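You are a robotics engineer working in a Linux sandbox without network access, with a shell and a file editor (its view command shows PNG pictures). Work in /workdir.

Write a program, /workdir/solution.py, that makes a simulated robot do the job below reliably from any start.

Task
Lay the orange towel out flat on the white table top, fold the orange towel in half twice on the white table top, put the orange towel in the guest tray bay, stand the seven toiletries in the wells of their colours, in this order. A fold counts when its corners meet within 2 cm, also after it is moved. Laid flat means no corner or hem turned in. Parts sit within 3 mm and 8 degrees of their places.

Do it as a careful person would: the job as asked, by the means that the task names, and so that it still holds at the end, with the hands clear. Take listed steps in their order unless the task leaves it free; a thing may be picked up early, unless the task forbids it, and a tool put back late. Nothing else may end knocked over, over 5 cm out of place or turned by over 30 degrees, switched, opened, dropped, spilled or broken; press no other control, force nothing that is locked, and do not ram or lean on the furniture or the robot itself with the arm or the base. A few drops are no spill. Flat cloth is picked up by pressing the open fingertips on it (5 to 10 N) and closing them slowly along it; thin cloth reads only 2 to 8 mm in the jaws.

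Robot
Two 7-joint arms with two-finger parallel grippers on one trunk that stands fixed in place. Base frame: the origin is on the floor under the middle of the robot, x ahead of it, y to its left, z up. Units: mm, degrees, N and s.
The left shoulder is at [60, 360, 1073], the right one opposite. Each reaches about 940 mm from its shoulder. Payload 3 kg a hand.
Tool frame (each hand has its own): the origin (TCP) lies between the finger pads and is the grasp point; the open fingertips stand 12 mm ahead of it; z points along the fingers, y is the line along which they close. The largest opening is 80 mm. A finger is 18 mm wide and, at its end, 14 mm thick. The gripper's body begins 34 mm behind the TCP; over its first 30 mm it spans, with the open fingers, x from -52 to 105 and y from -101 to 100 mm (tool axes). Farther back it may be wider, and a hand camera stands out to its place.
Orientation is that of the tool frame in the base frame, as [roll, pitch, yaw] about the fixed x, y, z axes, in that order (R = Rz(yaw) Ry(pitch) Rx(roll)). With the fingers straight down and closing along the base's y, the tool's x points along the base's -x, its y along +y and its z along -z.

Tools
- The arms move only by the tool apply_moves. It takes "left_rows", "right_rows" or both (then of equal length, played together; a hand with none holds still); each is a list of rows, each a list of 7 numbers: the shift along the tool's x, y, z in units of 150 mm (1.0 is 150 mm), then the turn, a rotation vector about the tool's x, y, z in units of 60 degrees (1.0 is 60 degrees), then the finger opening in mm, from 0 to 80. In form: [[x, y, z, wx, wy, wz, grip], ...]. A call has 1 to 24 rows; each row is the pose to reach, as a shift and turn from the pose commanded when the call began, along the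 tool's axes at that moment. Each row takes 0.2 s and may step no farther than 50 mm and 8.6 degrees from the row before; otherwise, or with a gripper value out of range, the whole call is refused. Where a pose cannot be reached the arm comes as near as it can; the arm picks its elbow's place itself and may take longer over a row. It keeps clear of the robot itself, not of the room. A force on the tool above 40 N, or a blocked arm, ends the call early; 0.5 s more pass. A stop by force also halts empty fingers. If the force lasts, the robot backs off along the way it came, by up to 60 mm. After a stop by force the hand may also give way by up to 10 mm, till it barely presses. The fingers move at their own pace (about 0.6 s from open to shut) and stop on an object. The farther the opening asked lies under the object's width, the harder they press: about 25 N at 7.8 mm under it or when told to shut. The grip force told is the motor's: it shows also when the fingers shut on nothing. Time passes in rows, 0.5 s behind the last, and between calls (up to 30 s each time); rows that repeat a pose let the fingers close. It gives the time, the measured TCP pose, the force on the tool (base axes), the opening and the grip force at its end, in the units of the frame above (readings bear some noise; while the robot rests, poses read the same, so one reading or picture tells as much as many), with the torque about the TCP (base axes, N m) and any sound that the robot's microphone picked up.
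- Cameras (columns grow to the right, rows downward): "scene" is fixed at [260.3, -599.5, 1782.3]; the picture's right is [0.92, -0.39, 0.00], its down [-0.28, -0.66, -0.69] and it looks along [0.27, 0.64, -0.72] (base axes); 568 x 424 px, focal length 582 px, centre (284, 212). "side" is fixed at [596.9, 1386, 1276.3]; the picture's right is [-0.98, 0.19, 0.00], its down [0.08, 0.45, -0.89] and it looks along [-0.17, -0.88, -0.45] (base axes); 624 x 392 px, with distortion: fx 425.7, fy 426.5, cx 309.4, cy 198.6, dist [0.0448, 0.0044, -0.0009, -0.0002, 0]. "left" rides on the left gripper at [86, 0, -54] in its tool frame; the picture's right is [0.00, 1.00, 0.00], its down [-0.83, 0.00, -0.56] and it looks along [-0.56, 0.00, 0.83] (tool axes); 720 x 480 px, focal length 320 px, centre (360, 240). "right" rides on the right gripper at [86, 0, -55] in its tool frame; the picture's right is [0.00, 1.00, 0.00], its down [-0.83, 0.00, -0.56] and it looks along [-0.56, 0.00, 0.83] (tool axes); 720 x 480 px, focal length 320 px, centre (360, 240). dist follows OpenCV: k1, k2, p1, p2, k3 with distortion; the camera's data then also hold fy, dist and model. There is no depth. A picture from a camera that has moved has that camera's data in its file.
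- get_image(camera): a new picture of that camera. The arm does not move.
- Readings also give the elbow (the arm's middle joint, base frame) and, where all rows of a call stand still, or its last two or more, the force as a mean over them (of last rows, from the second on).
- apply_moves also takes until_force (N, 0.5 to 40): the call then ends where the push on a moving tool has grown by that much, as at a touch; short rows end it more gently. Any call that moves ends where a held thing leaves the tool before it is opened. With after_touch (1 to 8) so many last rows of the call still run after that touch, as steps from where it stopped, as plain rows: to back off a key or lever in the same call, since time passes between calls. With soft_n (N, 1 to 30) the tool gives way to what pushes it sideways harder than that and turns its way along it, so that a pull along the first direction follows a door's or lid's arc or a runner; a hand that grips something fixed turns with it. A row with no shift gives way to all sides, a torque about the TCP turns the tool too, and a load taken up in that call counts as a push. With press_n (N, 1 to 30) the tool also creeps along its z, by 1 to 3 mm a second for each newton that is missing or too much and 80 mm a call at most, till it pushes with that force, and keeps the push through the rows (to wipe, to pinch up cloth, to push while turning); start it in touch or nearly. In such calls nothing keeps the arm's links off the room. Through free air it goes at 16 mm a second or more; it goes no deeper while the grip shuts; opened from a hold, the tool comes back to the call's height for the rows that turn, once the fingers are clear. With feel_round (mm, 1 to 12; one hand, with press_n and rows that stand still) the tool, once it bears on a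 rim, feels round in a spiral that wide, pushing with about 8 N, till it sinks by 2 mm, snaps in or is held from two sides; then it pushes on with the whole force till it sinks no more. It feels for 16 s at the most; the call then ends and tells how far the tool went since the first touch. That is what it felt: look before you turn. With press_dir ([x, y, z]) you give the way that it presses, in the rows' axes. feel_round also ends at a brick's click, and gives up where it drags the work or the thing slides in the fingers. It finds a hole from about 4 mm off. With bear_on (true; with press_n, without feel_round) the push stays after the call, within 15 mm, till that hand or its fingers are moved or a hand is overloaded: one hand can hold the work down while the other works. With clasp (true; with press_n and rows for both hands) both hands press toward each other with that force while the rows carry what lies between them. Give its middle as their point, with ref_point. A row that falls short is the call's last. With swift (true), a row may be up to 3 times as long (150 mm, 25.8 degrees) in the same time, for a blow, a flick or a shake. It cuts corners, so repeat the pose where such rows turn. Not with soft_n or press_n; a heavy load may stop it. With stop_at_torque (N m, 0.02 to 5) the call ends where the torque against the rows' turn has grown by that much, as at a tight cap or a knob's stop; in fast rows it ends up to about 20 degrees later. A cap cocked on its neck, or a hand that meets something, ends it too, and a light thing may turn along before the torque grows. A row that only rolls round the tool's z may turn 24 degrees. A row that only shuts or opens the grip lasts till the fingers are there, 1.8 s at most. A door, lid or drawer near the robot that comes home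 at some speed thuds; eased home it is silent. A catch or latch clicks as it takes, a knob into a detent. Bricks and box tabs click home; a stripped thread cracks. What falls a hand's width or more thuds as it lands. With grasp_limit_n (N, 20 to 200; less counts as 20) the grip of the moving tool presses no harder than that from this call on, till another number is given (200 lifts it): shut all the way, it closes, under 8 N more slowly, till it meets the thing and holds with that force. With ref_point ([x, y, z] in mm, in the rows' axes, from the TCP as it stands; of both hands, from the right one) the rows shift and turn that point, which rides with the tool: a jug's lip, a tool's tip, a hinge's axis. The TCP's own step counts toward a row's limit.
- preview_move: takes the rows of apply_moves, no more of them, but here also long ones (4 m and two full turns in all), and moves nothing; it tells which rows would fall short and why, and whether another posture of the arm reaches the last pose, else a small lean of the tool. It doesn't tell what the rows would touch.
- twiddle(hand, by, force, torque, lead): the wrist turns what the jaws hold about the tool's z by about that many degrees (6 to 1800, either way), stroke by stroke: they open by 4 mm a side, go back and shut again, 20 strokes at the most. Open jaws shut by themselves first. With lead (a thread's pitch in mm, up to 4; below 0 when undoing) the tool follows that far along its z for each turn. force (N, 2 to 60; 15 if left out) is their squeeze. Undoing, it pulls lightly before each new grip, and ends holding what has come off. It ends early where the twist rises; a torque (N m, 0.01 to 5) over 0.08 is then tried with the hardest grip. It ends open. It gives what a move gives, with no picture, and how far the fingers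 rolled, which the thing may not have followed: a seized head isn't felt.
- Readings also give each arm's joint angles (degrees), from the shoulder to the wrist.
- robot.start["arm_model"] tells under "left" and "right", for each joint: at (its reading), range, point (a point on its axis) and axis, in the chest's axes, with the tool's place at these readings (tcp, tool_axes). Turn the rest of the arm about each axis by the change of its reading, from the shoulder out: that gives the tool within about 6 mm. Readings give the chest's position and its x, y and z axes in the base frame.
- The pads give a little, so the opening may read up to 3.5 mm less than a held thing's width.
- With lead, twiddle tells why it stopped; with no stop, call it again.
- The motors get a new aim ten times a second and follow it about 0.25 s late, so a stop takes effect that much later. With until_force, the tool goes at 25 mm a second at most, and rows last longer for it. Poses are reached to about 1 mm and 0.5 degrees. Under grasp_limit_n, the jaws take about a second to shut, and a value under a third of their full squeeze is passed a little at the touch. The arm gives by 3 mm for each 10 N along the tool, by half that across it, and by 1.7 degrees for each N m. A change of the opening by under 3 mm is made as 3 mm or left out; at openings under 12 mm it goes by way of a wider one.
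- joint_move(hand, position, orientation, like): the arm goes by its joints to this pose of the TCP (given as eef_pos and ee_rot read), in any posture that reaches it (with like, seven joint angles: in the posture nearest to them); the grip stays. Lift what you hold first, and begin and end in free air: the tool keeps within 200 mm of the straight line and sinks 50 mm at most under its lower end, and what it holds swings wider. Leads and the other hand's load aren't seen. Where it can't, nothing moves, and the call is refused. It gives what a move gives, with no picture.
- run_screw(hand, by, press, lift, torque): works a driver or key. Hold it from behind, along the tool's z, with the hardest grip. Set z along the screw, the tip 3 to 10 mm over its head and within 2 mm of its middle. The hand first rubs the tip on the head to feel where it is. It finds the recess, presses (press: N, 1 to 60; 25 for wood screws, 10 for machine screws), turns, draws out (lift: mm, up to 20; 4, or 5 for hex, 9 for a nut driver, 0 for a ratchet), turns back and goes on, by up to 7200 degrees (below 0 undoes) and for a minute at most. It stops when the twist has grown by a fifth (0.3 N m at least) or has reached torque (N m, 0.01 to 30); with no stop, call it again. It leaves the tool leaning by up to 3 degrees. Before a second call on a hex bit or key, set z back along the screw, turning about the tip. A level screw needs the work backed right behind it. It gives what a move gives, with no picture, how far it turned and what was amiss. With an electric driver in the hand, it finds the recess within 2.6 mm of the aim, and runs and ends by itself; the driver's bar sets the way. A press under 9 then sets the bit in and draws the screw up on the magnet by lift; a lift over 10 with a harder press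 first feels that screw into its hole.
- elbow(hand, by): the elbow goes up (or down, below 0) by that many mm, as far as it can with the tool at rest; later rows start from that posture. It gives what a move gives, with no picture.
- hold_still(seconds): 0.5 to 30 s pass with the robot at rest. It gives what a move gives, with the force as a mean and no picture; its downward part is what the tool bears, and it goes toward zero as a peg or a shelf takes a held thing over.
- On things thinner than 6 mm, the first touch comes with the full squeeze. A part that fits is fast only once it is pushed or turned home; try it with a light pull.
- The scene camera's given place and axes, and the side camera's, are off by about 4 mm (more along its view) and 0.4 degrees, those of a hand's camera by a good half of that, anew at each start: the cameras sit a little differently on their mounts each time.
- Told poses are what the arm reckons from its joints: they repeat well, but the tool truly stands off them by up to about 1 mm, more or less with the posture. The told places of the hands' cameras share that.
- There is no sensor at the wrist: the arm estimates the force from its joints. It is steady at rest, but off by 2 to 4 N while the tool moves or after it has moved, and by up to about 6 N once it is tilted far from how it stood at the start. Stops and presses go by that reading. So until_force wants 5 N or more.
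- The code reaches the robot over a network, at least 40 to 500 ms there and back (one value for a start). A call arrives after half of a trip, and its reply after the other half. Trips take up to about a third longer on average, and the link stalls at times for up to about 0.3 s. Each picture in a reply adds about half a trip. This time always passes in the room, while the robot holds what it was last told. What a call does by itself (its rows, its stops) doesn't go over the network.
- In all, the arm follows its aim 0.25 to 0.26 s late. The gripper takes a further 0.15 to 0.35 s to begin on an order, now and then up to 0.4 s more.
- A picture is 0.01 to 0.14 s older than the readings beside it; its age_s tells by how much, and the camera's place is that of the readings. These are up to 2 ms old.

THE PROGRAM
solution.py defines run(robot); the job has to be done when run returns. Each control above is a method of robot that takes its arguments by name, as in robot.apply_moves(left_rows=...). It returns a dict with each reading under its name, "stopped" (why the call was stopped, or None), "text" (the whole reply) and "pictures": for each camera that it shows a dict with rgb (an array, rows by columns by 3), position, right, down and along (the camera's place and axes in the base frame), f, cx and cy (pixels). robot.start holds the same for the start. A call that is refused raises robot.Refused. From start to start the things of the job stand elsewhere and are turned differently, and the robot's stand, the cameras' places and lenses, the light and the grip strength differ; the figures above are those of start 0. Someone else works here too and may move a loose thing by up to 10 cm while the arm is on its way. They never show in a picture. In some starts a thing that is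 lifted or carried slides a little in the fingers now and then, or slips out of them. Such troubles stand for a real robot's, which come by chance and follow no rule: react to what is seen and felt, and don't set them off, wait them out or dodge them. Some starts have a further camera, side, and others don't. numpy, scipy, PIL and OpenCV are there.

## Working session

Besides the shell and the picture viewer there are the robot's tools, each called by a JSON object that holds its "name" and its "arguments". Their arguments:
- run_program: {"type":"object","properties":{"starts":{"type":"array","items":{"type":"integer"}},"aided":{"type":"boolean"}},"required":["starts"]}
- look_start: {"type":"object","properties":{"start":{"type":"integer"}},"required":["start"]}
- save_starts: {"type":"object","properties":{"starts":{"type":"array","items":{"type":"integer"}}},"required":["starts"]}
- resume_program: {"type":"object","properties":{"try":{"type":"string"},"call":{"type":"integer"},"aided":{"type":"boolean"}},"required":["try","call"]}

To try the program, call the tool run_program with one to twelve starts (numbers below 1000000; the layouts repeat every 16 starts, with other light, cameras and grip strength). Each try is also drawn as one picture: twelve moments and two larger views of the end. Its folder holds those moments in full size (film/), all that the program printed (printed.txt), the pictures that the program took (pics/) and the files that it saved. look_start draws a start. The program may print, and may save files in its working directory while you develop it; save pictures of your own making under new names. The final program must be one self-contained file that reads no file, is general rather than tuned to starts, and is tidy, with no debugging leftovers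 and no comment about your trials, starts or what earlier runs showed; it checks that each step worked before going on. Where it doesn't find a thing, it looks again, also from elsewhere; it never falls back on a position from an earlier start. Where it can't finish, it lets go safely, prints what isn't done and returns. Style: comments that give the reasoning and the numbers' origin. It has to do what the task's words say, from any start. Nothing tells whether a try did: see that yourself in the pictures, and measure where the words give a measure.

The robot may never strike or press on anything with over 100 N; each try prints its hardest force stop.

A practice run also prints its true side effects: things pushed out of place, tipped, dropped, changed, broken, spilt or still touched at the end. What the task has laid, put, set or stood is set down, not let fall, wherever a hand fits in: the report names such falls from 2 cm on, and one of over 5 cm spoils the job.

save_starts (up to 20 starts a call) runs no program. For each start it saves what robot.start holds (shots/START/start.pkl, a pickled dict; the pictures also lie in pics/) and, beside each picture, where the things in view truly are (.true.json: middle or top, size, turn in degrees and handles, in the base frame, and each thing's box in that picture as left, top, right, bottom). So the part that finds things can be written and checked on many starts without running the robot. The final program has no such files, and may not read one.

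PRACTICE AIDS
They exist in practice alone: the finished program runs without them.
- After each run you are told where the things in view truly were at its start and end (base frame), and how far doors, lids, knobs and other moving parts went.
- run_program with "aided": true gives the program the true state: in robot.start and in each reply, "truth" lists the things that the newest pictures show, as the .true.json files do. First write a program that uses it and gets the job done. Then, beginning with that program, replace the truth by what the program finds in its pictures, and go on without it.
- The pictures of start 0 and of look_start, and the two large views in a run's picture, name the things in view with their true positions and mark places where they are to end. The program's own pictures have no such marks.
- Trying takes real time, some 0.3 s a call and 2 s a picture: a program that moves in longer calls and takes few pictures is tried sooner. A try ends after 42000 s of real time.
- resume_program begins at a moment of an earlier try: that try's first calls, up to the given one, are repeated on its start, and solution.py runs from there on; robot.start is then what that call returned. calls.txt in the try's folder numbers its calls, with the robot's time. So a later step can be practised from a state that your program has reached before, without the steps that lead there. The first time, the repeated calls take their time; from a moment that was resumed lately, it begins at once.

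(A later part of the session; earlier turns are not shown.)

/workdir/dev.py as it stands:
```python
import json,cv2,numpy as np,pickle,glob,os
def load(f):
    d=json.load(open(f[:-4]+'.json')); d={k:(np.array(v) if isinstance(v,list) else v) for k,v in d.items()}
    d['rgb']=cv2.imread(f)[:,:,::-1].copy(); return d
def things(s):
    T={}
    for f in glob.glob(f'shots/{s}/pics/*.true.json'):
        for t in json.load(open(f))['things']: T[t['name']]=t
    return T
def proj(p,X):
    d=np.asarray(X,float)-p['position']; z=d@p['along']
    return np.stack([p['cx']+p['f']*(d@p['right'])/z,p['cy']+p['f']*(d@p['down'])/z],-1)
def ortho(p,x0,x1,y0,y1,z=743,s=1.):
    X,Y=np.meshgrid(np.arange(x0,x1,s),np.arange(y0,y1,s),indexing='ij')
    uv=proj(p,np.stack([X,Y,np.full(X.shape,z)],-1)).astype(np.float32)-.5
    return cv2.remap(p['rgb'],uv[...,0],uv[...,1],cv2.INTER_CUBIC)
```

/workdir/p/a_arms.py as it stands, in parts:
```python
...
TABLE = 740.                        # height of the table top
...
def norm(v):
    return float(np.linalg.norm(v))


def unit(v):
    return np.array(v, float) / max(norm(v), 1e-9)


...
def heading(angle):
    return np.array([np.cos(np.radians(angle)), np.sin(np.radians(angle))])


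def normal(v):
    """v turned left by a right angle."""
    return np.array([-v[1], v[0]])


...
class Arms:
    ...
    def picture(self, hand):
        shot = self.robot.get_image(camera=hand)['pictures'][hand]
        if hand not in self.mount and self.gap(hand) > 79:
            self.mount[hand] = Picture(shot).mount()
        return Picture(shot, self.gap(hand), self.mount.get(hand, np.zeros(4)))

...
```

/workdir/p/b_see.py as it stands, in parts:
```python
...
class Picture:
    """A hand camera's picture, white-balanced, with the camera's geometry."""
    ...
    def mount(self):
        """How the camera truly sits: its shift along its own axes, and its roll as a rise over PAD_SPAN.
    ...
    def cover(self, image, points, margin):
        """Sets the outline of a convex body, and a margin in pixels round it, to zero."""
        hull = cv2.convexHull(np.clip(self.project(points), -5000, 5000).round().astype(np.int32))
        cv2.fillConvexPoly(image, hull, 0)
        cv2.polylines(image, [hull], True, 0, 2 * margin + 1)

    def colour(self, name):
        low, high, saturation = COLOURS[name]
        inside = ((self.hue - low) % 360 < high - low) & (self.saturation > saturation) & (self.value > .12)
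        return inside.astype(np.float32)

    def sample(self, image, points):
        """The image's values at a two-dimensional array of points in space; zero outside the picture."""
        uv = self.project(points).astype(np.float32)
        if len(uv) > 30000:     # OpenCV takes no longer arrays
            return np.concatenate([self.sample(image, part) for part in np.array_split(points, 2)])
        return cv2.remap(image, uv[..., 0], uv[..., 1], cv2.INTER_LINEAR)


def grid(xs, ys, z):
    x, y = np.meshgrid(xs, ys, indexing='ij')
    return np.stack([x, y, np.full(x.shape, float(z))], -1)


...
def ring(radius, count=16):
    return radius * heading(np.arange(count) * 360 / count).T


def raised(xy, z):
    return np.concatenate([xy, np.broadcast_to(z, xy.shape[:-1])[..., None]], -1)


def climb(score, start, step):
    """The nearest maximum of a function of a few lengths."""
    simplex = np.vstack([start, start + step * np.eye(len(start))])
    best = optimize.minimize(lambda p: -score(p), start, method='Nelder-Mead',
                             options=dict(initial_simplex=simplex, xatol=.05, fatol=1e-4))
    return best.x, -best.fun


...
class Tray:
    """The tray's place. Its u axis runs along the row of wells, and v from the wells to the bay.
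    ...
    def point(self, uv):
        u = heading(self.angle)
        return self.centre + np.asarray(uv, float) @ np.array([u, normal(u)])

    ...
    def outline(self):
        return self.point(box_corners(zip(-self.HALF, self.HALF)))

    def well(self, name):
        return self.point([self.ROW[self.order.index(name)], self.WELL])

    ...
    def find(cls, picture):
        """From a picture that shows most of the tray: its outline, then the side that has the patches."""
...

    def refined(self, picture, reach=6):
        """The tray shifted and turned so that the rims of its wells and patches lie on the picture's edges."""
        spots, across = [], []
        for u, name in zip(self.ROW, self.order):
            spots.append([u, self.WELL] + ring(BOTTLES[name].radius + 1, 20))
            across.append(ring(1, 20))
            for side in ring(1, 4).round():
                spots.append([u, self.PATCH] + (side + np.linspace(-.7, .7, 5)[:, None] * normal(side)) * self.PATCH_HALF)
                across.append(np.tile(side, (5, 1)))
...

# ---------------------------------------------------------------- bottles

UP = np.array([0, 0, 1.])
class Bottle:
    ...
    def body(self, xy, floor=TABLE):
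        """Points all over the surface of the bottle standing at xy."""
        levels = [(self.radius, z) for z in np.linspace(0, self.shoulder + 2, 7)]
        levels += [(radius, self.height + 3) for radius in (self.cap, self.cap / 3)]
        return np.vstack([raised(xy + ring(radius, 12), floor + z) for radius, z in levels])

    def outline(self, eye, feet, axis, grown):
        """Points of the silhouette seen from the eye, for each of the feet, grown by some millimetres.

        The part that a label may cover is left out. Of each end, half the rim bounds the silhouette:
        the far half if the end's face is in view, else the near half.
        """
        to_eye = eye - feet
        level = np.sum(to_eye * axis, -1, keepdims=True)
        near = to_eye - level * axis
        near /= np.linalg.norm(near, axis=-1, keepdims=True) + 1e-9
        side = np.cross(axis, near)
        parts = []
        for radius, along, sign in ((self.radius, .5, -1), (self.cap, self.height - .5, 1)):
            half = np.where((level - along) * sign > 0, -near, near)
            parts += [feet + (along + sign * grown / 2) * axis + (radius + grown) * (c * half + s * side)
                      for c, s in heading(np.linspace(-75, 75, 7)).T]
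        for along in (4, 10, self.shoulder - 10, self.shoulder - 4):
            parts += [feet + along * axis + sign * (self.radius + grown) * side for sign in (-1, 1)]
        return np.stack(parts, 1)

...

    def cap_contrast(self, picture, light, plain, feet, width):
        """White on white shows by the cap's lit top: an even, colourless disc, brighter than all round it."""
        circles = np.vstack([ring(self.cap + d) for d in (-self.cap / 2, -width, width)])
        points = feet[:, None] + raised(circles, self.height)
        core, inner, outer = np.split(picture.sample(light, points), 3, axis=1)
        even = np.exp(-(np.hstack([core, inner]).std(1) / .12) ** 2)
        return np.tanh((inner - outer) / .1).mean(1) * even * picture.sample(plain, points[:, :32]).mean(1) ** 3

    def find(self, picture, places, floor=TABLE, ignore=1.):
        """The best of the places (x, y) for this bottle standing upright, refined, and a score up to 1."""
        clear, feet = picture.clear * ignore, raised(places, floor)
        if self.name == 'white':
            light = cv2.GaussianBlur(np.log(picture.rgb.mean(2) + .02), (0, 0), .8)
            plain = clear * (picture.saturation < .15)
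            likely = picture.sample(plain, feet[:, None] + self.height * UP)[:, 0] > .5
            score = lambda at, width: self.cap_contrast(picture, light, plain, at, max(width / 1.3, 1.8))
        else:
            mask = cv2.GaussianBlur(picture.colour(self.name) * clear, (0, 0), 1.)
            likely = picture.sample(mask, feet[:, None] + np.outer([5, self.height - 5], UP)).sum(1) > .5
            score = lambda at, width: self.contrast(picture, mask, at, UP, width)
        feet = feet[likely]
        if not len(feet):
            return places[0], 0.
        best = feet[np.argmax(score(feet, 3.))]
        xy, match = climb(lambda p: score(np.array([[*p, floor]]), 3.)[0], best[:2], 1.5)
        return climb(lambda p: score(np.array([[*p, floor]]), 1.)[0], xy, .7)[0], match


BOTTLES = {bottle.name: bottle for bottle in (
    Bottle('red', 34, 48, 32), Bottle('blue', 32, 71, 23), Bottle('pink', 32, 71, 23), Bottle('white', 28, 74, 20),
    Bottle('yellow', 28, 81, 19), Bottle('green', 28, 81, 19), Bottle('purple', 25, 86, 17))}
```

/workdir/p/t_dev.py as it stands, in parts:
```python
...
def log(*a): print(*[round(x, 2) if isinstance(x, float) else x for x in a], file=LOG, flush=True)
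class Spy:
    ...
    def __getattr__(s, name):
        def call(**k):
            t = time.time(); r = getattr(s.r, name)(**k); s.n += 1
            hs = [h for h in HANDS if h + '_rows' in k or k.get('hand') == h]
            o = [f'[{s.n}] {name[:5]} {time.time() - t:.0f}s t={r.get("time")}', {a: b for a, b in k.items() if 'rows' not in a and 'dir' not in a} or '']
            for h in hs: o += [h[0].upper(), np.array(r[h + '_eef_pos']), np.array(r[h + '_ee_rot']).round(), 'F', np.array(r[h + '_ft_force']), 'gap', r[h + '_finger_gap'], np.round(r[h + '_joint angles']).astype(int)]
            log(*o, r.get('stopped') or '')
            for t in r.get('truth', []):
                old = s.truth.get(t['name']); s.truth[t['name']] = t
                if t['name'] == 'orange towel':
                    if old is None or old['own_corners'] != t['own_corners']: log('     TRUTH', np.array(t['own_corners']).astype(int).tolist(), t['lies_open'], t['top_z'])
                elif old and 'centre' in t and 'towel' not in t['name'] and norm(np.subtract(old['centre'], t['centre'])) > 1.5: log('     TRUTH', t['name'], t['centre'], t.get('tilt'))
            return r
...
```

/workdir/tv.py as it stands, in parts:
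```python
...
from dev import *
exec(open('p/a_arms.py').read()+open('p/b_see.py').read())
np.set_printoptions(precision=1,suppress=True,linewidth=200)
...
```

View /workdir/v/m.jpg

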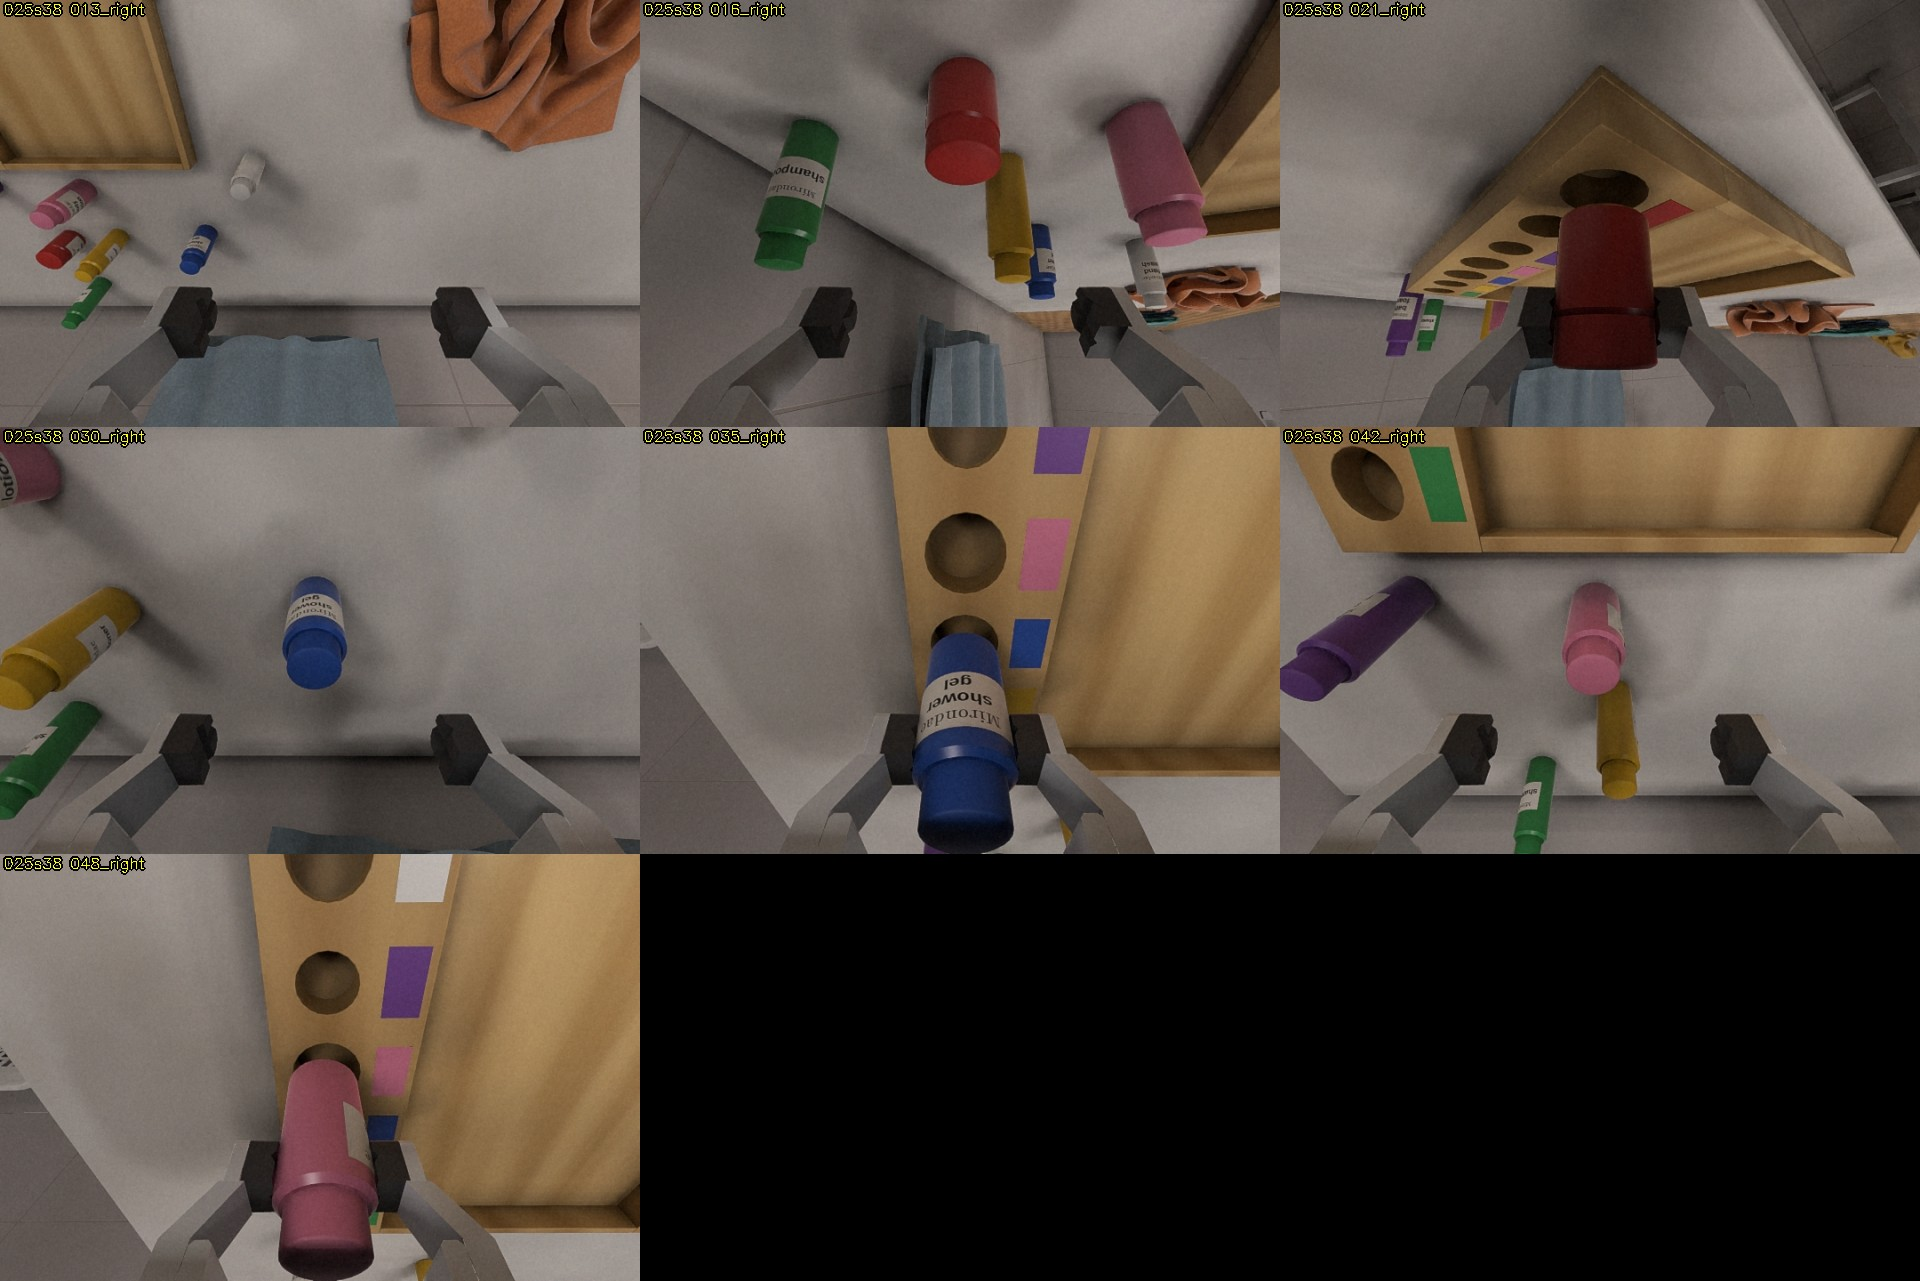

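```bash
cd /workdir && python3 - <<'E'
s=open('p/b_see.py').read()
a=s.index('    def refined('); b=s.index('# ---------------------------------------------------------------- bottles')
s=s[:a]+'''    def refined(self, picture, reach=6, focus=None, ignore=1.):
        """The tray shifted and turned so that the rims of its wells and patches lie on the picture's edges.

        With a focus (a well's name) what lies near that well counts most. The result's `match` is
        about 0.5 to 0.85 for a true fit, and under 0.3 if the tray isn't there.
        """
        spots, across = [], []
        for u, name in zip(self.ROW, self.order):
            spots.append([u, self.WELL] + ring(BOTTLES[name].radius + 1, 20))
            across.append(ring(1, 20))
            for side in ring(1, 4).round():
                spots.append([u, self.PATCH] + (side + np.linspace(-.7, .7, 5)[:, None] * normal(side)) * self.PATCH_HALF)
                across.append(np.tile(side, (5, 1)))
        spots, across = np.vstack(spots), np.vstack(across)
        pivot = np.array([self.ROW[self.order.index(focus)] if focus else 0, self.WELL])
        weight = np.exp(-(spots[:, 0] - pivot[0]) ** 2 / (2 * 50 ** 2)) if focus else 1
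        pixel = norm(picture.position - raised(self.point(pivot), self.RIM)) / picture.focal
        image, clear = np.log(picture.rgb + .05), picture.clear * ignore

        def moved(p):       # p: shift of the pivot along u and v, and of a point 135 along the row across it
            tray = Tray(self.centre, self.angle + np.degrees(p[2] / 135), self.order)
            tray.centre += self.point(pivot + p[:2]) - tray.point(pivot)
            return tray

        def score(p, blurred, width):
            points = raised(moved(p).point(spots + np.array([-width, width])[:, None, None] * across), self.RIM)
            seen = picture.sample(clear, points).min(0) * weight
            contrast = np.linalg.norm(np.diff(picture.sample(blurred, points), axis=0)[0], axis=-1)
            return np.sum(seen * np.tanh(contrast / .6)) / max(seen.sum(), 25 if focus else 80)

        coarse, fine = (cv2.GaussianBlur(image, (0, 0), blur) for blur in (1.5 / pixel, max(.8, .6 / pixel)))
        shifts = np.arange(-reach, reach + 1, 2.)
        p = max(itertools.product(shifts, shifts, [0.]), key=lambda q: score(np.array(q), coarse, 2.5))
        p, match = climb(lambda q: score(q, coarse, 2.5), np.array(p), 2.)
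        tray = moved(climb(lambda q: score(q, fine, max(1.2 * pixel, .8)), p, .7)[0])
        tray.match = match
        return tray


'''+s[b:]
a=s.index('        parts = []\n        for radius, along, sign'); b=s.index('    def cap_contrast')
s=s[:a]+'''        ends = []
        for radius, along, sign in ((self.radius, .5, -1), (self.cap, self.height - .5, 1)):
            half = np.where((level - along) * sign > 0, -near, near)
            ends.append([feet + (along + sign * grown / 2) * axis + (radius + grown) * (c * half + s * side)
                         for c, s in heading(np.linspace(-75, 75, 7)).T])
        sides = [feet + along * axis + sign * (self.radius + grown) * side
                 for along in (3, 8, self.shoulder - 8, self.shoulder - 3) for sign in (-1, 1)]
        return np.stack(ends[0] + sides + ends[1], 1)

    def contrast(self, picture, mask, feet, axis, width, grown=0.):
        """How well the mask ends at each point of the silhouette, from 0 to 1."""
        inside, outside = (picture.sample(mask, self.outline(picture.position, feet, axis, grown + d))
                           for d in (-width, width))
        return inside - outside

'''+s[b:]
a=s.index('    def find(self, picture, places'); b=s.index('BOTTLES = {')
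s=s[:a]+'''    def find(self, picture, places, floor=TABLE, ignore=1.):
        """The best of the places (x, y) for this bottle standing upright, refined, and a score up to 1."""
        clear, feet = picture.clear * ignore, raised(places, floor)
        if self.name == 'white':
            light = cv2.GaussianBlur(np.log(picture.rgb.mean(2) + .02), (0, 0), .8)
            mask = clear * (picture.saturation < .15)
        else:
            mask = cv2.GaussianBlur(picture.colour(self.name) * clear, (0, 0), 1.)
        top = picture.sample(mask, feet[:, None] + np.outer([.85, .95], self.height * UP)).mean(1)
        if top.max() < .5:
            return places[0], 0.

        def score(at, width, grown=0.):
            if self.name == 'white':
                return self.cap_contrast(picture, light, mask, at, max(width / 1.3, 1.8), grown)
            return self.contrast(picture, mask, at, UP, width, grown).mean(1)

        feet = feet[top >= .5]
        xy, match = climb(lambda p: score(raised(p[None], floor), 3.)[0], feet[np.argmax(score(feet, 3.)), :2], 1.5)
        # The mask is a little larger or smaller than the bottle; unless that is fitted too, it pulls to one side.
        if self.name != 'white':
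            mask = cv2.GaussianBlur(mask, (0, 0), picture.focal / norm(picture.position - raised(xy, floor)))
        p, _ = climb(lambda p: score(raised(p[None, :2], floor), 1., p[2])[0] - .01 * p[2] ** 2, np.append(xy, 0), .7)
        return p[:2], match

    def held_foot(self, picture, grasp, z):
        """Where the foot of the bottle is that hangs from the point `grasp`, if at height z; and a score."""
        chroma = cv2.GaussianBlur(picture.rgb, (0, 0), 1.) + .01
        chroma /= chroma.sum(2, keepdims=True)
        below = raised(grasp[:2], z)
        own = picture.sample(chroma, self.outline(picture.position, below[None] + 3 * UP, UP, -5)[:, 1:6])[0]
        mask = np.exp(-np.sum((chroma - np.median(own, 0)) ** 2, 2) / .08 ** 2).astype(np.float32)
        mask = cv2.GaussianBlur(mask, (0, 0), 2.)

        def score(p, width):        # the first eleven points of the outline are the foot's
            foot = below + [p[0], p[1], 0]
            return self.contrast(picture, mask, foot[None], unit(grasp - foot), width, p[2])[0, :11].mean() - .01 * p[2] ** 2

        shifts = np.arange(-14, 15, 2.)
        p = max(itertools.product(shifts, shifts, [0.]), key=lambda q: score(q, 2.5))
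        p, match = climb(lambda q: score(q, 2.), np.array(p), 1.)
        return below[:2] + climb(lambda q: score(q, .7), p, .5)[0][:2], match


'''+s[b:]
s=s.replace("def cap_contrast(self, picture, light, plain, feet, width):","def cap_contrast(self, picture, light, plain, feet, width, grown):")
s=s.replace("ring(self.cap + d) for d in (-self.cap / 2","ring(self.cap + grown + d) for d in (-self.cap / 2")
open('p/b_see.py','w').write(s)
s=open('p/t_dev.py').read()
s=s.replace("'towel' not in t['name'] and","'towel' not in t['name'] and 'pyjama' not in t['name'] and").replace("r.get('stopped') or '')","(r.get('stopped') or '').split(';')[0][11:])")
open('p/t_dev.py','w').write(s)
E
python3 tv.py; cat > tv6.py <<'E'
import sys,time,pickle
from dev import *
exec(open('p/a_arms.py').read()+open('p/b_see.py').read())
np.set_printoptions(precision=1,suppress=True,linewidth=200)
d='runs/025_start38/pics/'
m=Picture(load(d+'007_right.png')).mount()
places=grid(np.arange(700,960,3.),np.arange(-600,0,3.),0)[...,:2].reshape(-1,2)
for f,n,t in (('016','red',(831,-423)),('030','blue',(820,-219)),('042','pink',(745,-366))):
    xy,sc=BOTTLES[n].find(Picture(load(d+f+'_right.png'),80,m),places); print(n,xy-t,sc)
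tr=Tray([540,-350],0,['red','white','purple','pink','blue','yellow','green'])
for f,n,g,z,t in (('021','red',(404.8,-468.9,817.2),778,(405,-468)),('035','blue',(584.5,-469,828.2),778,(583,-469)),('048','pink',(538.8,-470.3,828.1),778,(537,-470))):
    p=Picture(load(d+f+'_right.png'),32,m); xy,sc=BOTTLES[n].held_foot(p,np.array(g),z)
    ig=np.ones_like(p.clear); p.cover(ig,BOTTLES[n].body(xy,z),3)
    t2=tr.refined(p,6,n,ig); print(n,xy-t,sc,t2.well(n)-tr.well(n),t2.match, tr.refined(p,6,n,ig).angle, Tray([540+20,-350+30],0,tr.order).refined(p,6,n,ig).match)
E
python3 tv6.py
```

```text
red dx [-2.5  0.8  1.1 -1.   2.1  2.3  0.7 -0.5 -2.6 -0.4  0.8  0.1] dy [-0.5  2.4 -2.  -0.4 -2.6  1.1  1.6 -1.9  1.2  1.2  3.1  0.3] min best 0.51 worst bad 0.49
blue dx [-1.7  1.4  1.1  0.1  3.4  0.6  1.1 -0.3 -1.5  0.9  0.6  0.5] dy [ 0.2 -2.2 -6.5 -1.  -3.5 -0.1  4.4 -2.8 -0.2 -1.1  0.1 -1.6] min best 0.74 worst bad 0.32
pink dx [-1.3  2.1  0.5 -0.5  0.3 -0.2  1.4  0.4 -1.8 -0.   0.9  1.3] dy [ 1.6  0.8 -2.5 -0.7 -3.6 -1.5 -1.4 -2.1  0.7 -1.5  4.1  0.5] min best 0.91 worst bad 0.38
white dx [-2.8  1.8 -1.4  0.3 -1.6 -0.7 -1.3 -0.8 -2.5 -1.5 -0.5 -1.5] dy [-1.5  0.2 -2.5  1.9  4.1  1.3  1.8 -1.3  3.  -1.3  5.3  2.1] min best 0.82 worst bad 0.66
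yellow dx [-1.5  2.7  4.1 -0.8  2.4  1.5  1.3 -0.  -2.3 -0.6  1.3  1.1] dy [-1.7  0.4 -3.   0.5 -2.8  0.5 -1.1  1.3 -0.5 -1.3  0.3 -2.1] min best 0.50 worst bad 0.39
green dx [-1.3  2.6  2.3  0.4 -0.6  1.9  1.8  0.1 -1.   0.3  0.3 -0.2] dy [ 5.  -2.1 -0.5  1.4  3.3  0.8 -1.1 -2.5 -1.1  3.3 -1.7 -1.2] min best 0.50 worst bad 0.41
purple dx [-0.8  1.7  3.   1.9  1.2  0.6  0.8 -0.4 -1.  -0.7  0.9 -0.1] dy [ 3.5 -2.  -2.6 -3.4 -0.3  0.7 -0.9  1.3 -1.3 -1.5  1.4 -0.4] min best 0.58 worst bad 0.38
red [1.1 1.6] 0.9913801550865173
blue [ 2.1 -0.2] 0.6268215775489807
pink [ 2.2 -0.6] 0.8857913613319397
red [ 2.1 -1.6] 0.40618350905727224 [-1.9 -1.3] 0.8389758289429459 -0.029378305392400453 0.25731094206678473
blue [ 0. -0.] 0.7381859447715245 [-2.4 -0.1] 0.8608027470793057 -0.05060823960644716 0.25465008862116206
pink [-0.2 -0.8] 0.8180625849517241 [-2.4 -0.1] 0.8351822710122171 -0.029845927705163793 0.2816081823344329
```

```bash
cd /workdir && ls && wc -l p/*.py && cat p/a_arms.py
```

```text
dev.py
mont.py
p
pics
runs
shots
solution.py
src
start0
t1.py
tv.py
tv2.py
tv3.py
tv4.py
tv5.py
tv6.py
v
  219 p/a_arms.py
  341 p/b_see.py
  112 p/c_room.py
  119 p/e_bottles.py
    8 p/t_bottles.py
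   28 p/t_dev.py
   19 p/t_survey.py
  846 total
"""Lay out and fold the orange towel, put it in the tray's bay, stand the toiletries in their wells.

Lengths are in mm and angles in degrees, in the robot's base frame. Everything is found with the two
hand cameras, and is looked at again just before it is touched, since loose things may be moved.
"""
import itertools

import cv2
import numpy as np
from scipy import ndimage, optimize
from scipy.spatial.transform import Rotation

HANDS = ('left', 'right')
SIDE = {'left': 1, 'right': -1}
SHOULDER = {'left': np.array([60., 360, 1073]), 'right': np.array([60., -360, 1073])}
CAMERA = np.array([85.5, 0, -54])   # a hand camera's place in the tool frame
CAMERA_TILT = 34.2                  # angle between its view and the fingers
TABLE = 740.                        # height of the table top
TRAVEL = TABLE + 150                # fingertips at this height clear everything that stands on the table


class Trouble(Exception):
    """A step went wrong; the caller looks again and retries, or gives up."""


# ---------------------------------------------------------------- geometry

def norm(v):
    return float(np.linalg.norm(v))


def unit(v):
    return np.array(v, float) / max(norm(v), 1e-9)


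def bearing(v):
    return np.degrees(np.arctan2(v[1], v[0]))


def heading(angle):
    return np.array([np.cos(np.radians(angle)), np.sin(np.radians(angle))])


def normal(v):
    """v turned left by a right angle."""
    return np.array([-v[1], v[0]])


def wrap(angle, middle=0.):
    return (angle - middle + 180) % 360 - 180 + middle


# A pose is [x, y, z, yaw, lean_x, lean_y, grip]. At yaw 0 the fingers close along the base's y and the
# camera is on the robot's side. The lean tells where the fingers point, in degrees from straight down.
# Yaw is kept unwrapped, so that interpolating it never winds the wrist through its end stop.

def axes(pose):
    lean = Rotation.from_rotvec([pose[5], -pose[4], 0], degrees=True)
    return (lean * Rotation.from_euler('z', pose[3], degrees=True)).as_matrix() @ np.diag([-1., 1, -1])


def middle_yaw(hand, xy):
    """The yaw at which the last joint (range -209 to 119) is in the middle of its travel."""
    return bearing(np.asarray(xy[:2]) - SHOULDER[hand][:2]) - 45 * SIDE[hand]


def easy_yaw(hand, xy, yaw, limit=140):
    """This yaw, or the one opposite (the jaws are symmetric) if the wrist would be near its stop."""
    middle = middle_yaw(hand, xy)
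    return wrap(yaw if abs(wrap(yaw - middle)) < limit else yaw + 180, middle)


def stretch(hand, pose):
    """Distance from shoulder to wrist, which lies 207 behind the TCP and 88 off the tool's axis."""
    z = axes(pose)[:, 2]
    w = pose[:3] - SHOULDER[hand] - 207 * z
    return norm(w - 88 * unit(w - (w @ z) * z))


def in_reach(hand, pose):
    """Upper arm and forearm span 720 when straight and about 200 when the elbow is shut."""
    return 235 < stretch(hand, pose) < 700


def least_lean(hand, point):
    """The smallest lean toward or away from the shoulder with which the hand reaches a point."""
    out = unit(point[:2] - SHOULDER[hand][:2])
    for angle in sorted(range(-40, 61, 2), key=abs):
        if in_reach(hand, np.array([*point[:3], 0, *(angle * out), 0])):
            break
    return angle * out


# ---------------------------------------------------------------- arms

class Arms:
    """Moves the hands through absolute poses and keeps track of what was commanded."""

    def __init__(self, robot):
        self.robot = robot
        self.reply = robot.hold_still(seconds=.5)
        self.pose = {hand: self.measured(hand) for hand in HANDS}
        for hand in HANDS:
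            self.pose[hand][6] = 0 if self.reply[hand + '_gripper_force'] > 10 else min(80, round(self.gap(hand)))
        self.lost = False       # set when the robot tells that a held thing has left the fingers
        self.mount = {}         # each hand camera's mounting error, found in its first picture

    def gap(self, hand):
        return self.reply[hand + '_finger_gap']

    def measured(self, hand):
        turn = Rotation.from_euler('xyz', self.reply[hand + '_ee_rot'], degrees=True).as_matrix()
        point, z = np.array(self.reply[hand + '_eef_pos']), turn[:, 2]
        lean = unit(z[:2]) * np.degrees(np.arctan2(norm(z[:2]), -z[2]))
        x = Rotation.from_rotvec([-lean[1], lean[0], 0], degrees=True).apply(turn[:, 0])
        return np.array([*point, wrap(bearing(-x), middle_yaw(hand, point)), *lean, 0.])

    def sync(self, hand):
        self.pose[hand][:6] = self.measured(hand)[:6]

    @staticmethod
    def changed(hand, pose, xy=None, z=None, yaw=None, lean=None, grip=None):
        """A copy of the pose with some parts replaced; a moved hand leans as little as it can."""
        pose = pose.copy()
        for where, value in ((slice(0, 2), xy), (2, z), (3, yaw), (slice(4, 6), lean), (6, grip)):
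            if value is not None:
                pose[where] = value
        if lean is None and (xy is not None or z is not None):
            pose[4:6] = least_lean(hand, pose)
        return pose

    def plan(self, ways, step):
        """Cuts the hands' ways into rows of at most `step` mm and 7.8 degrees (the limit is 8.6)."""
        rows, last = [], {hand: self.pose[hand] for hand in ways}
        for marks in zip(*ways.values()):
            goal = {hand: self.changed(hand, last[hand], **mark) if isinstance(mark, dict) else np.array(mark, float)
                    for hand, mark in zip(ways, marks)}
            moves = [goal[hand] - last[hand] for hand in ways]
            count = int(np.ceil(max(max(1, norm(d[:3]) / step, norm(d[3:6]) / 7.8) for d in moves)))
            rows += [{hand: last[hand] + d * (i + 1) / count for hand, d in zip(ways, moves)} for i in range(count)]
            last = goal
        return rows

    def relative(self, hand, pose):
        back = axes(self.pose[hand]).T
        turn = Rotation.from_matrix(back @ axes(pose)).as_rotvec(degrees=True)
        return [float(v) for v in (*(back @ (pose - self.pose[hand])[:3] / 150), *(turn / 60), np.clip(pose[6], 0, 80))]

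    def move(self, ways, step=45., stop_if_lost=False, **options):
        """Takes each hand along its way, a list of poses or of changes to the pose before.

        Returns why the robot stopped early, or None. A stop that was not asked for raises Trouble.
        """
        rows = self.plan(ways, step)
        while rows:
            batch, rows = rows[:24], rows[24:]
            self.reply = self.robot.apply_moves(
                **{hand + '_rows': [self.relative(hand, row[hand]) for row in batch] for hand in ways}, **options)
            stopped = self.reply['stopped']
            for hand in ways:
                self.pose[hand] = batch[-1][hand].copy()
                if stopped or 'press_n' in options:
                    self.sync(hand)
            if not stopped:
                continue
            if 'left the' not in stopped:
                if options.keys() & {'until_force', 'feel_round'}:
                    return stopped
                raise Trouble(f'the arm was stopped: {stopped}')
            self.lost = True
            if stop_if_lost:
                return stopped
            # Cloth settling in the jaws is also told as a loss, so finish the way and judge afterwards.
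            done = np.argmin([sum(norm((row[h] - self.pose[h])[:6]) + .1 * abs(row[h][6] - self.gap(h)) for h in ways)
                              for row in batch])
            rest = batch[min(done + 1, len(batch) - 1):] + rows
            for hand in ways:
                self.pose[hand][6] = batch[done][hand][6]
            rows = self.plan({hand: [row[hand] for row in rest] for hand in ways}, step)
        return None

    def go(self, hand, *way, **options):
        return self.move({hand: list(way)}, **options)

    def park(self, *hands):
        """Up, and then out to the hand's own side, where it hinders neither the other arm nor its view."""
        spots = {hand: np.array([340., 680 * SIDE[hand]]) for hand in hands}
        ways = {hand: [dict(z=max(self.pose[hand][2], TRAVEL), lean=self.pose[hand][4:6]),
                       dict(xy=spot, z=TABLE + 280, yaw=0, grip=80)]
                for hand, spot in spots.items() if norm(self.pose[hand][:2] - spot) > 10}
        if ways:
            self.move(ways)

    def make_room(self, hand, xy):
        """Parks the other hand if it is empty and near the place where this one is going."""
        other = HANDS[hand == 'left']
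        if self.pose[other][6] > 10 and SIDE[other] * (self.pose[other][1] - xy[1]) < 450:
            self.park(other)

    @staticmethod
    def viewpoint(xy, height, pitch=0., yaw=0.):
        """The pose that puts the camera over xy, looking `pitch` away from straight down toward `yaw`."""
        pose = np.array([0, 0, 0, yaw, *((pitch - CAMERA_TILT) * heading(yaw)), 80])
        pose[:3] = np.array([*xy, TABLE + height]) - axes(pose) @ CAMERA
        return pose

    def picture(self, hand):
        shot = self.robot.get_image(camera=hand)['pictures'][hand]
        if hand not in self.mount and self.gap(hand) > 79:
            self.mount[hand] = Picture(shot).mount()
        return Picture(shot, self.gap(hand), self.mount.get(hand, np.zeros(4)))

    def look(self, hand, xy, height, pitch=0., yaw=0.):
        pose = self.viewpoint(xy, height, pitch, yaw)
        rise = [dict(z=TRAVEL)] if self.pose[hand][2] < TRAVEL - 1 else []
        self.make_room(hand, xy)
        self.go(hand, *rise, pose, pose)    # the repeated row lets the arm settle
        return self.picture(hand)
```

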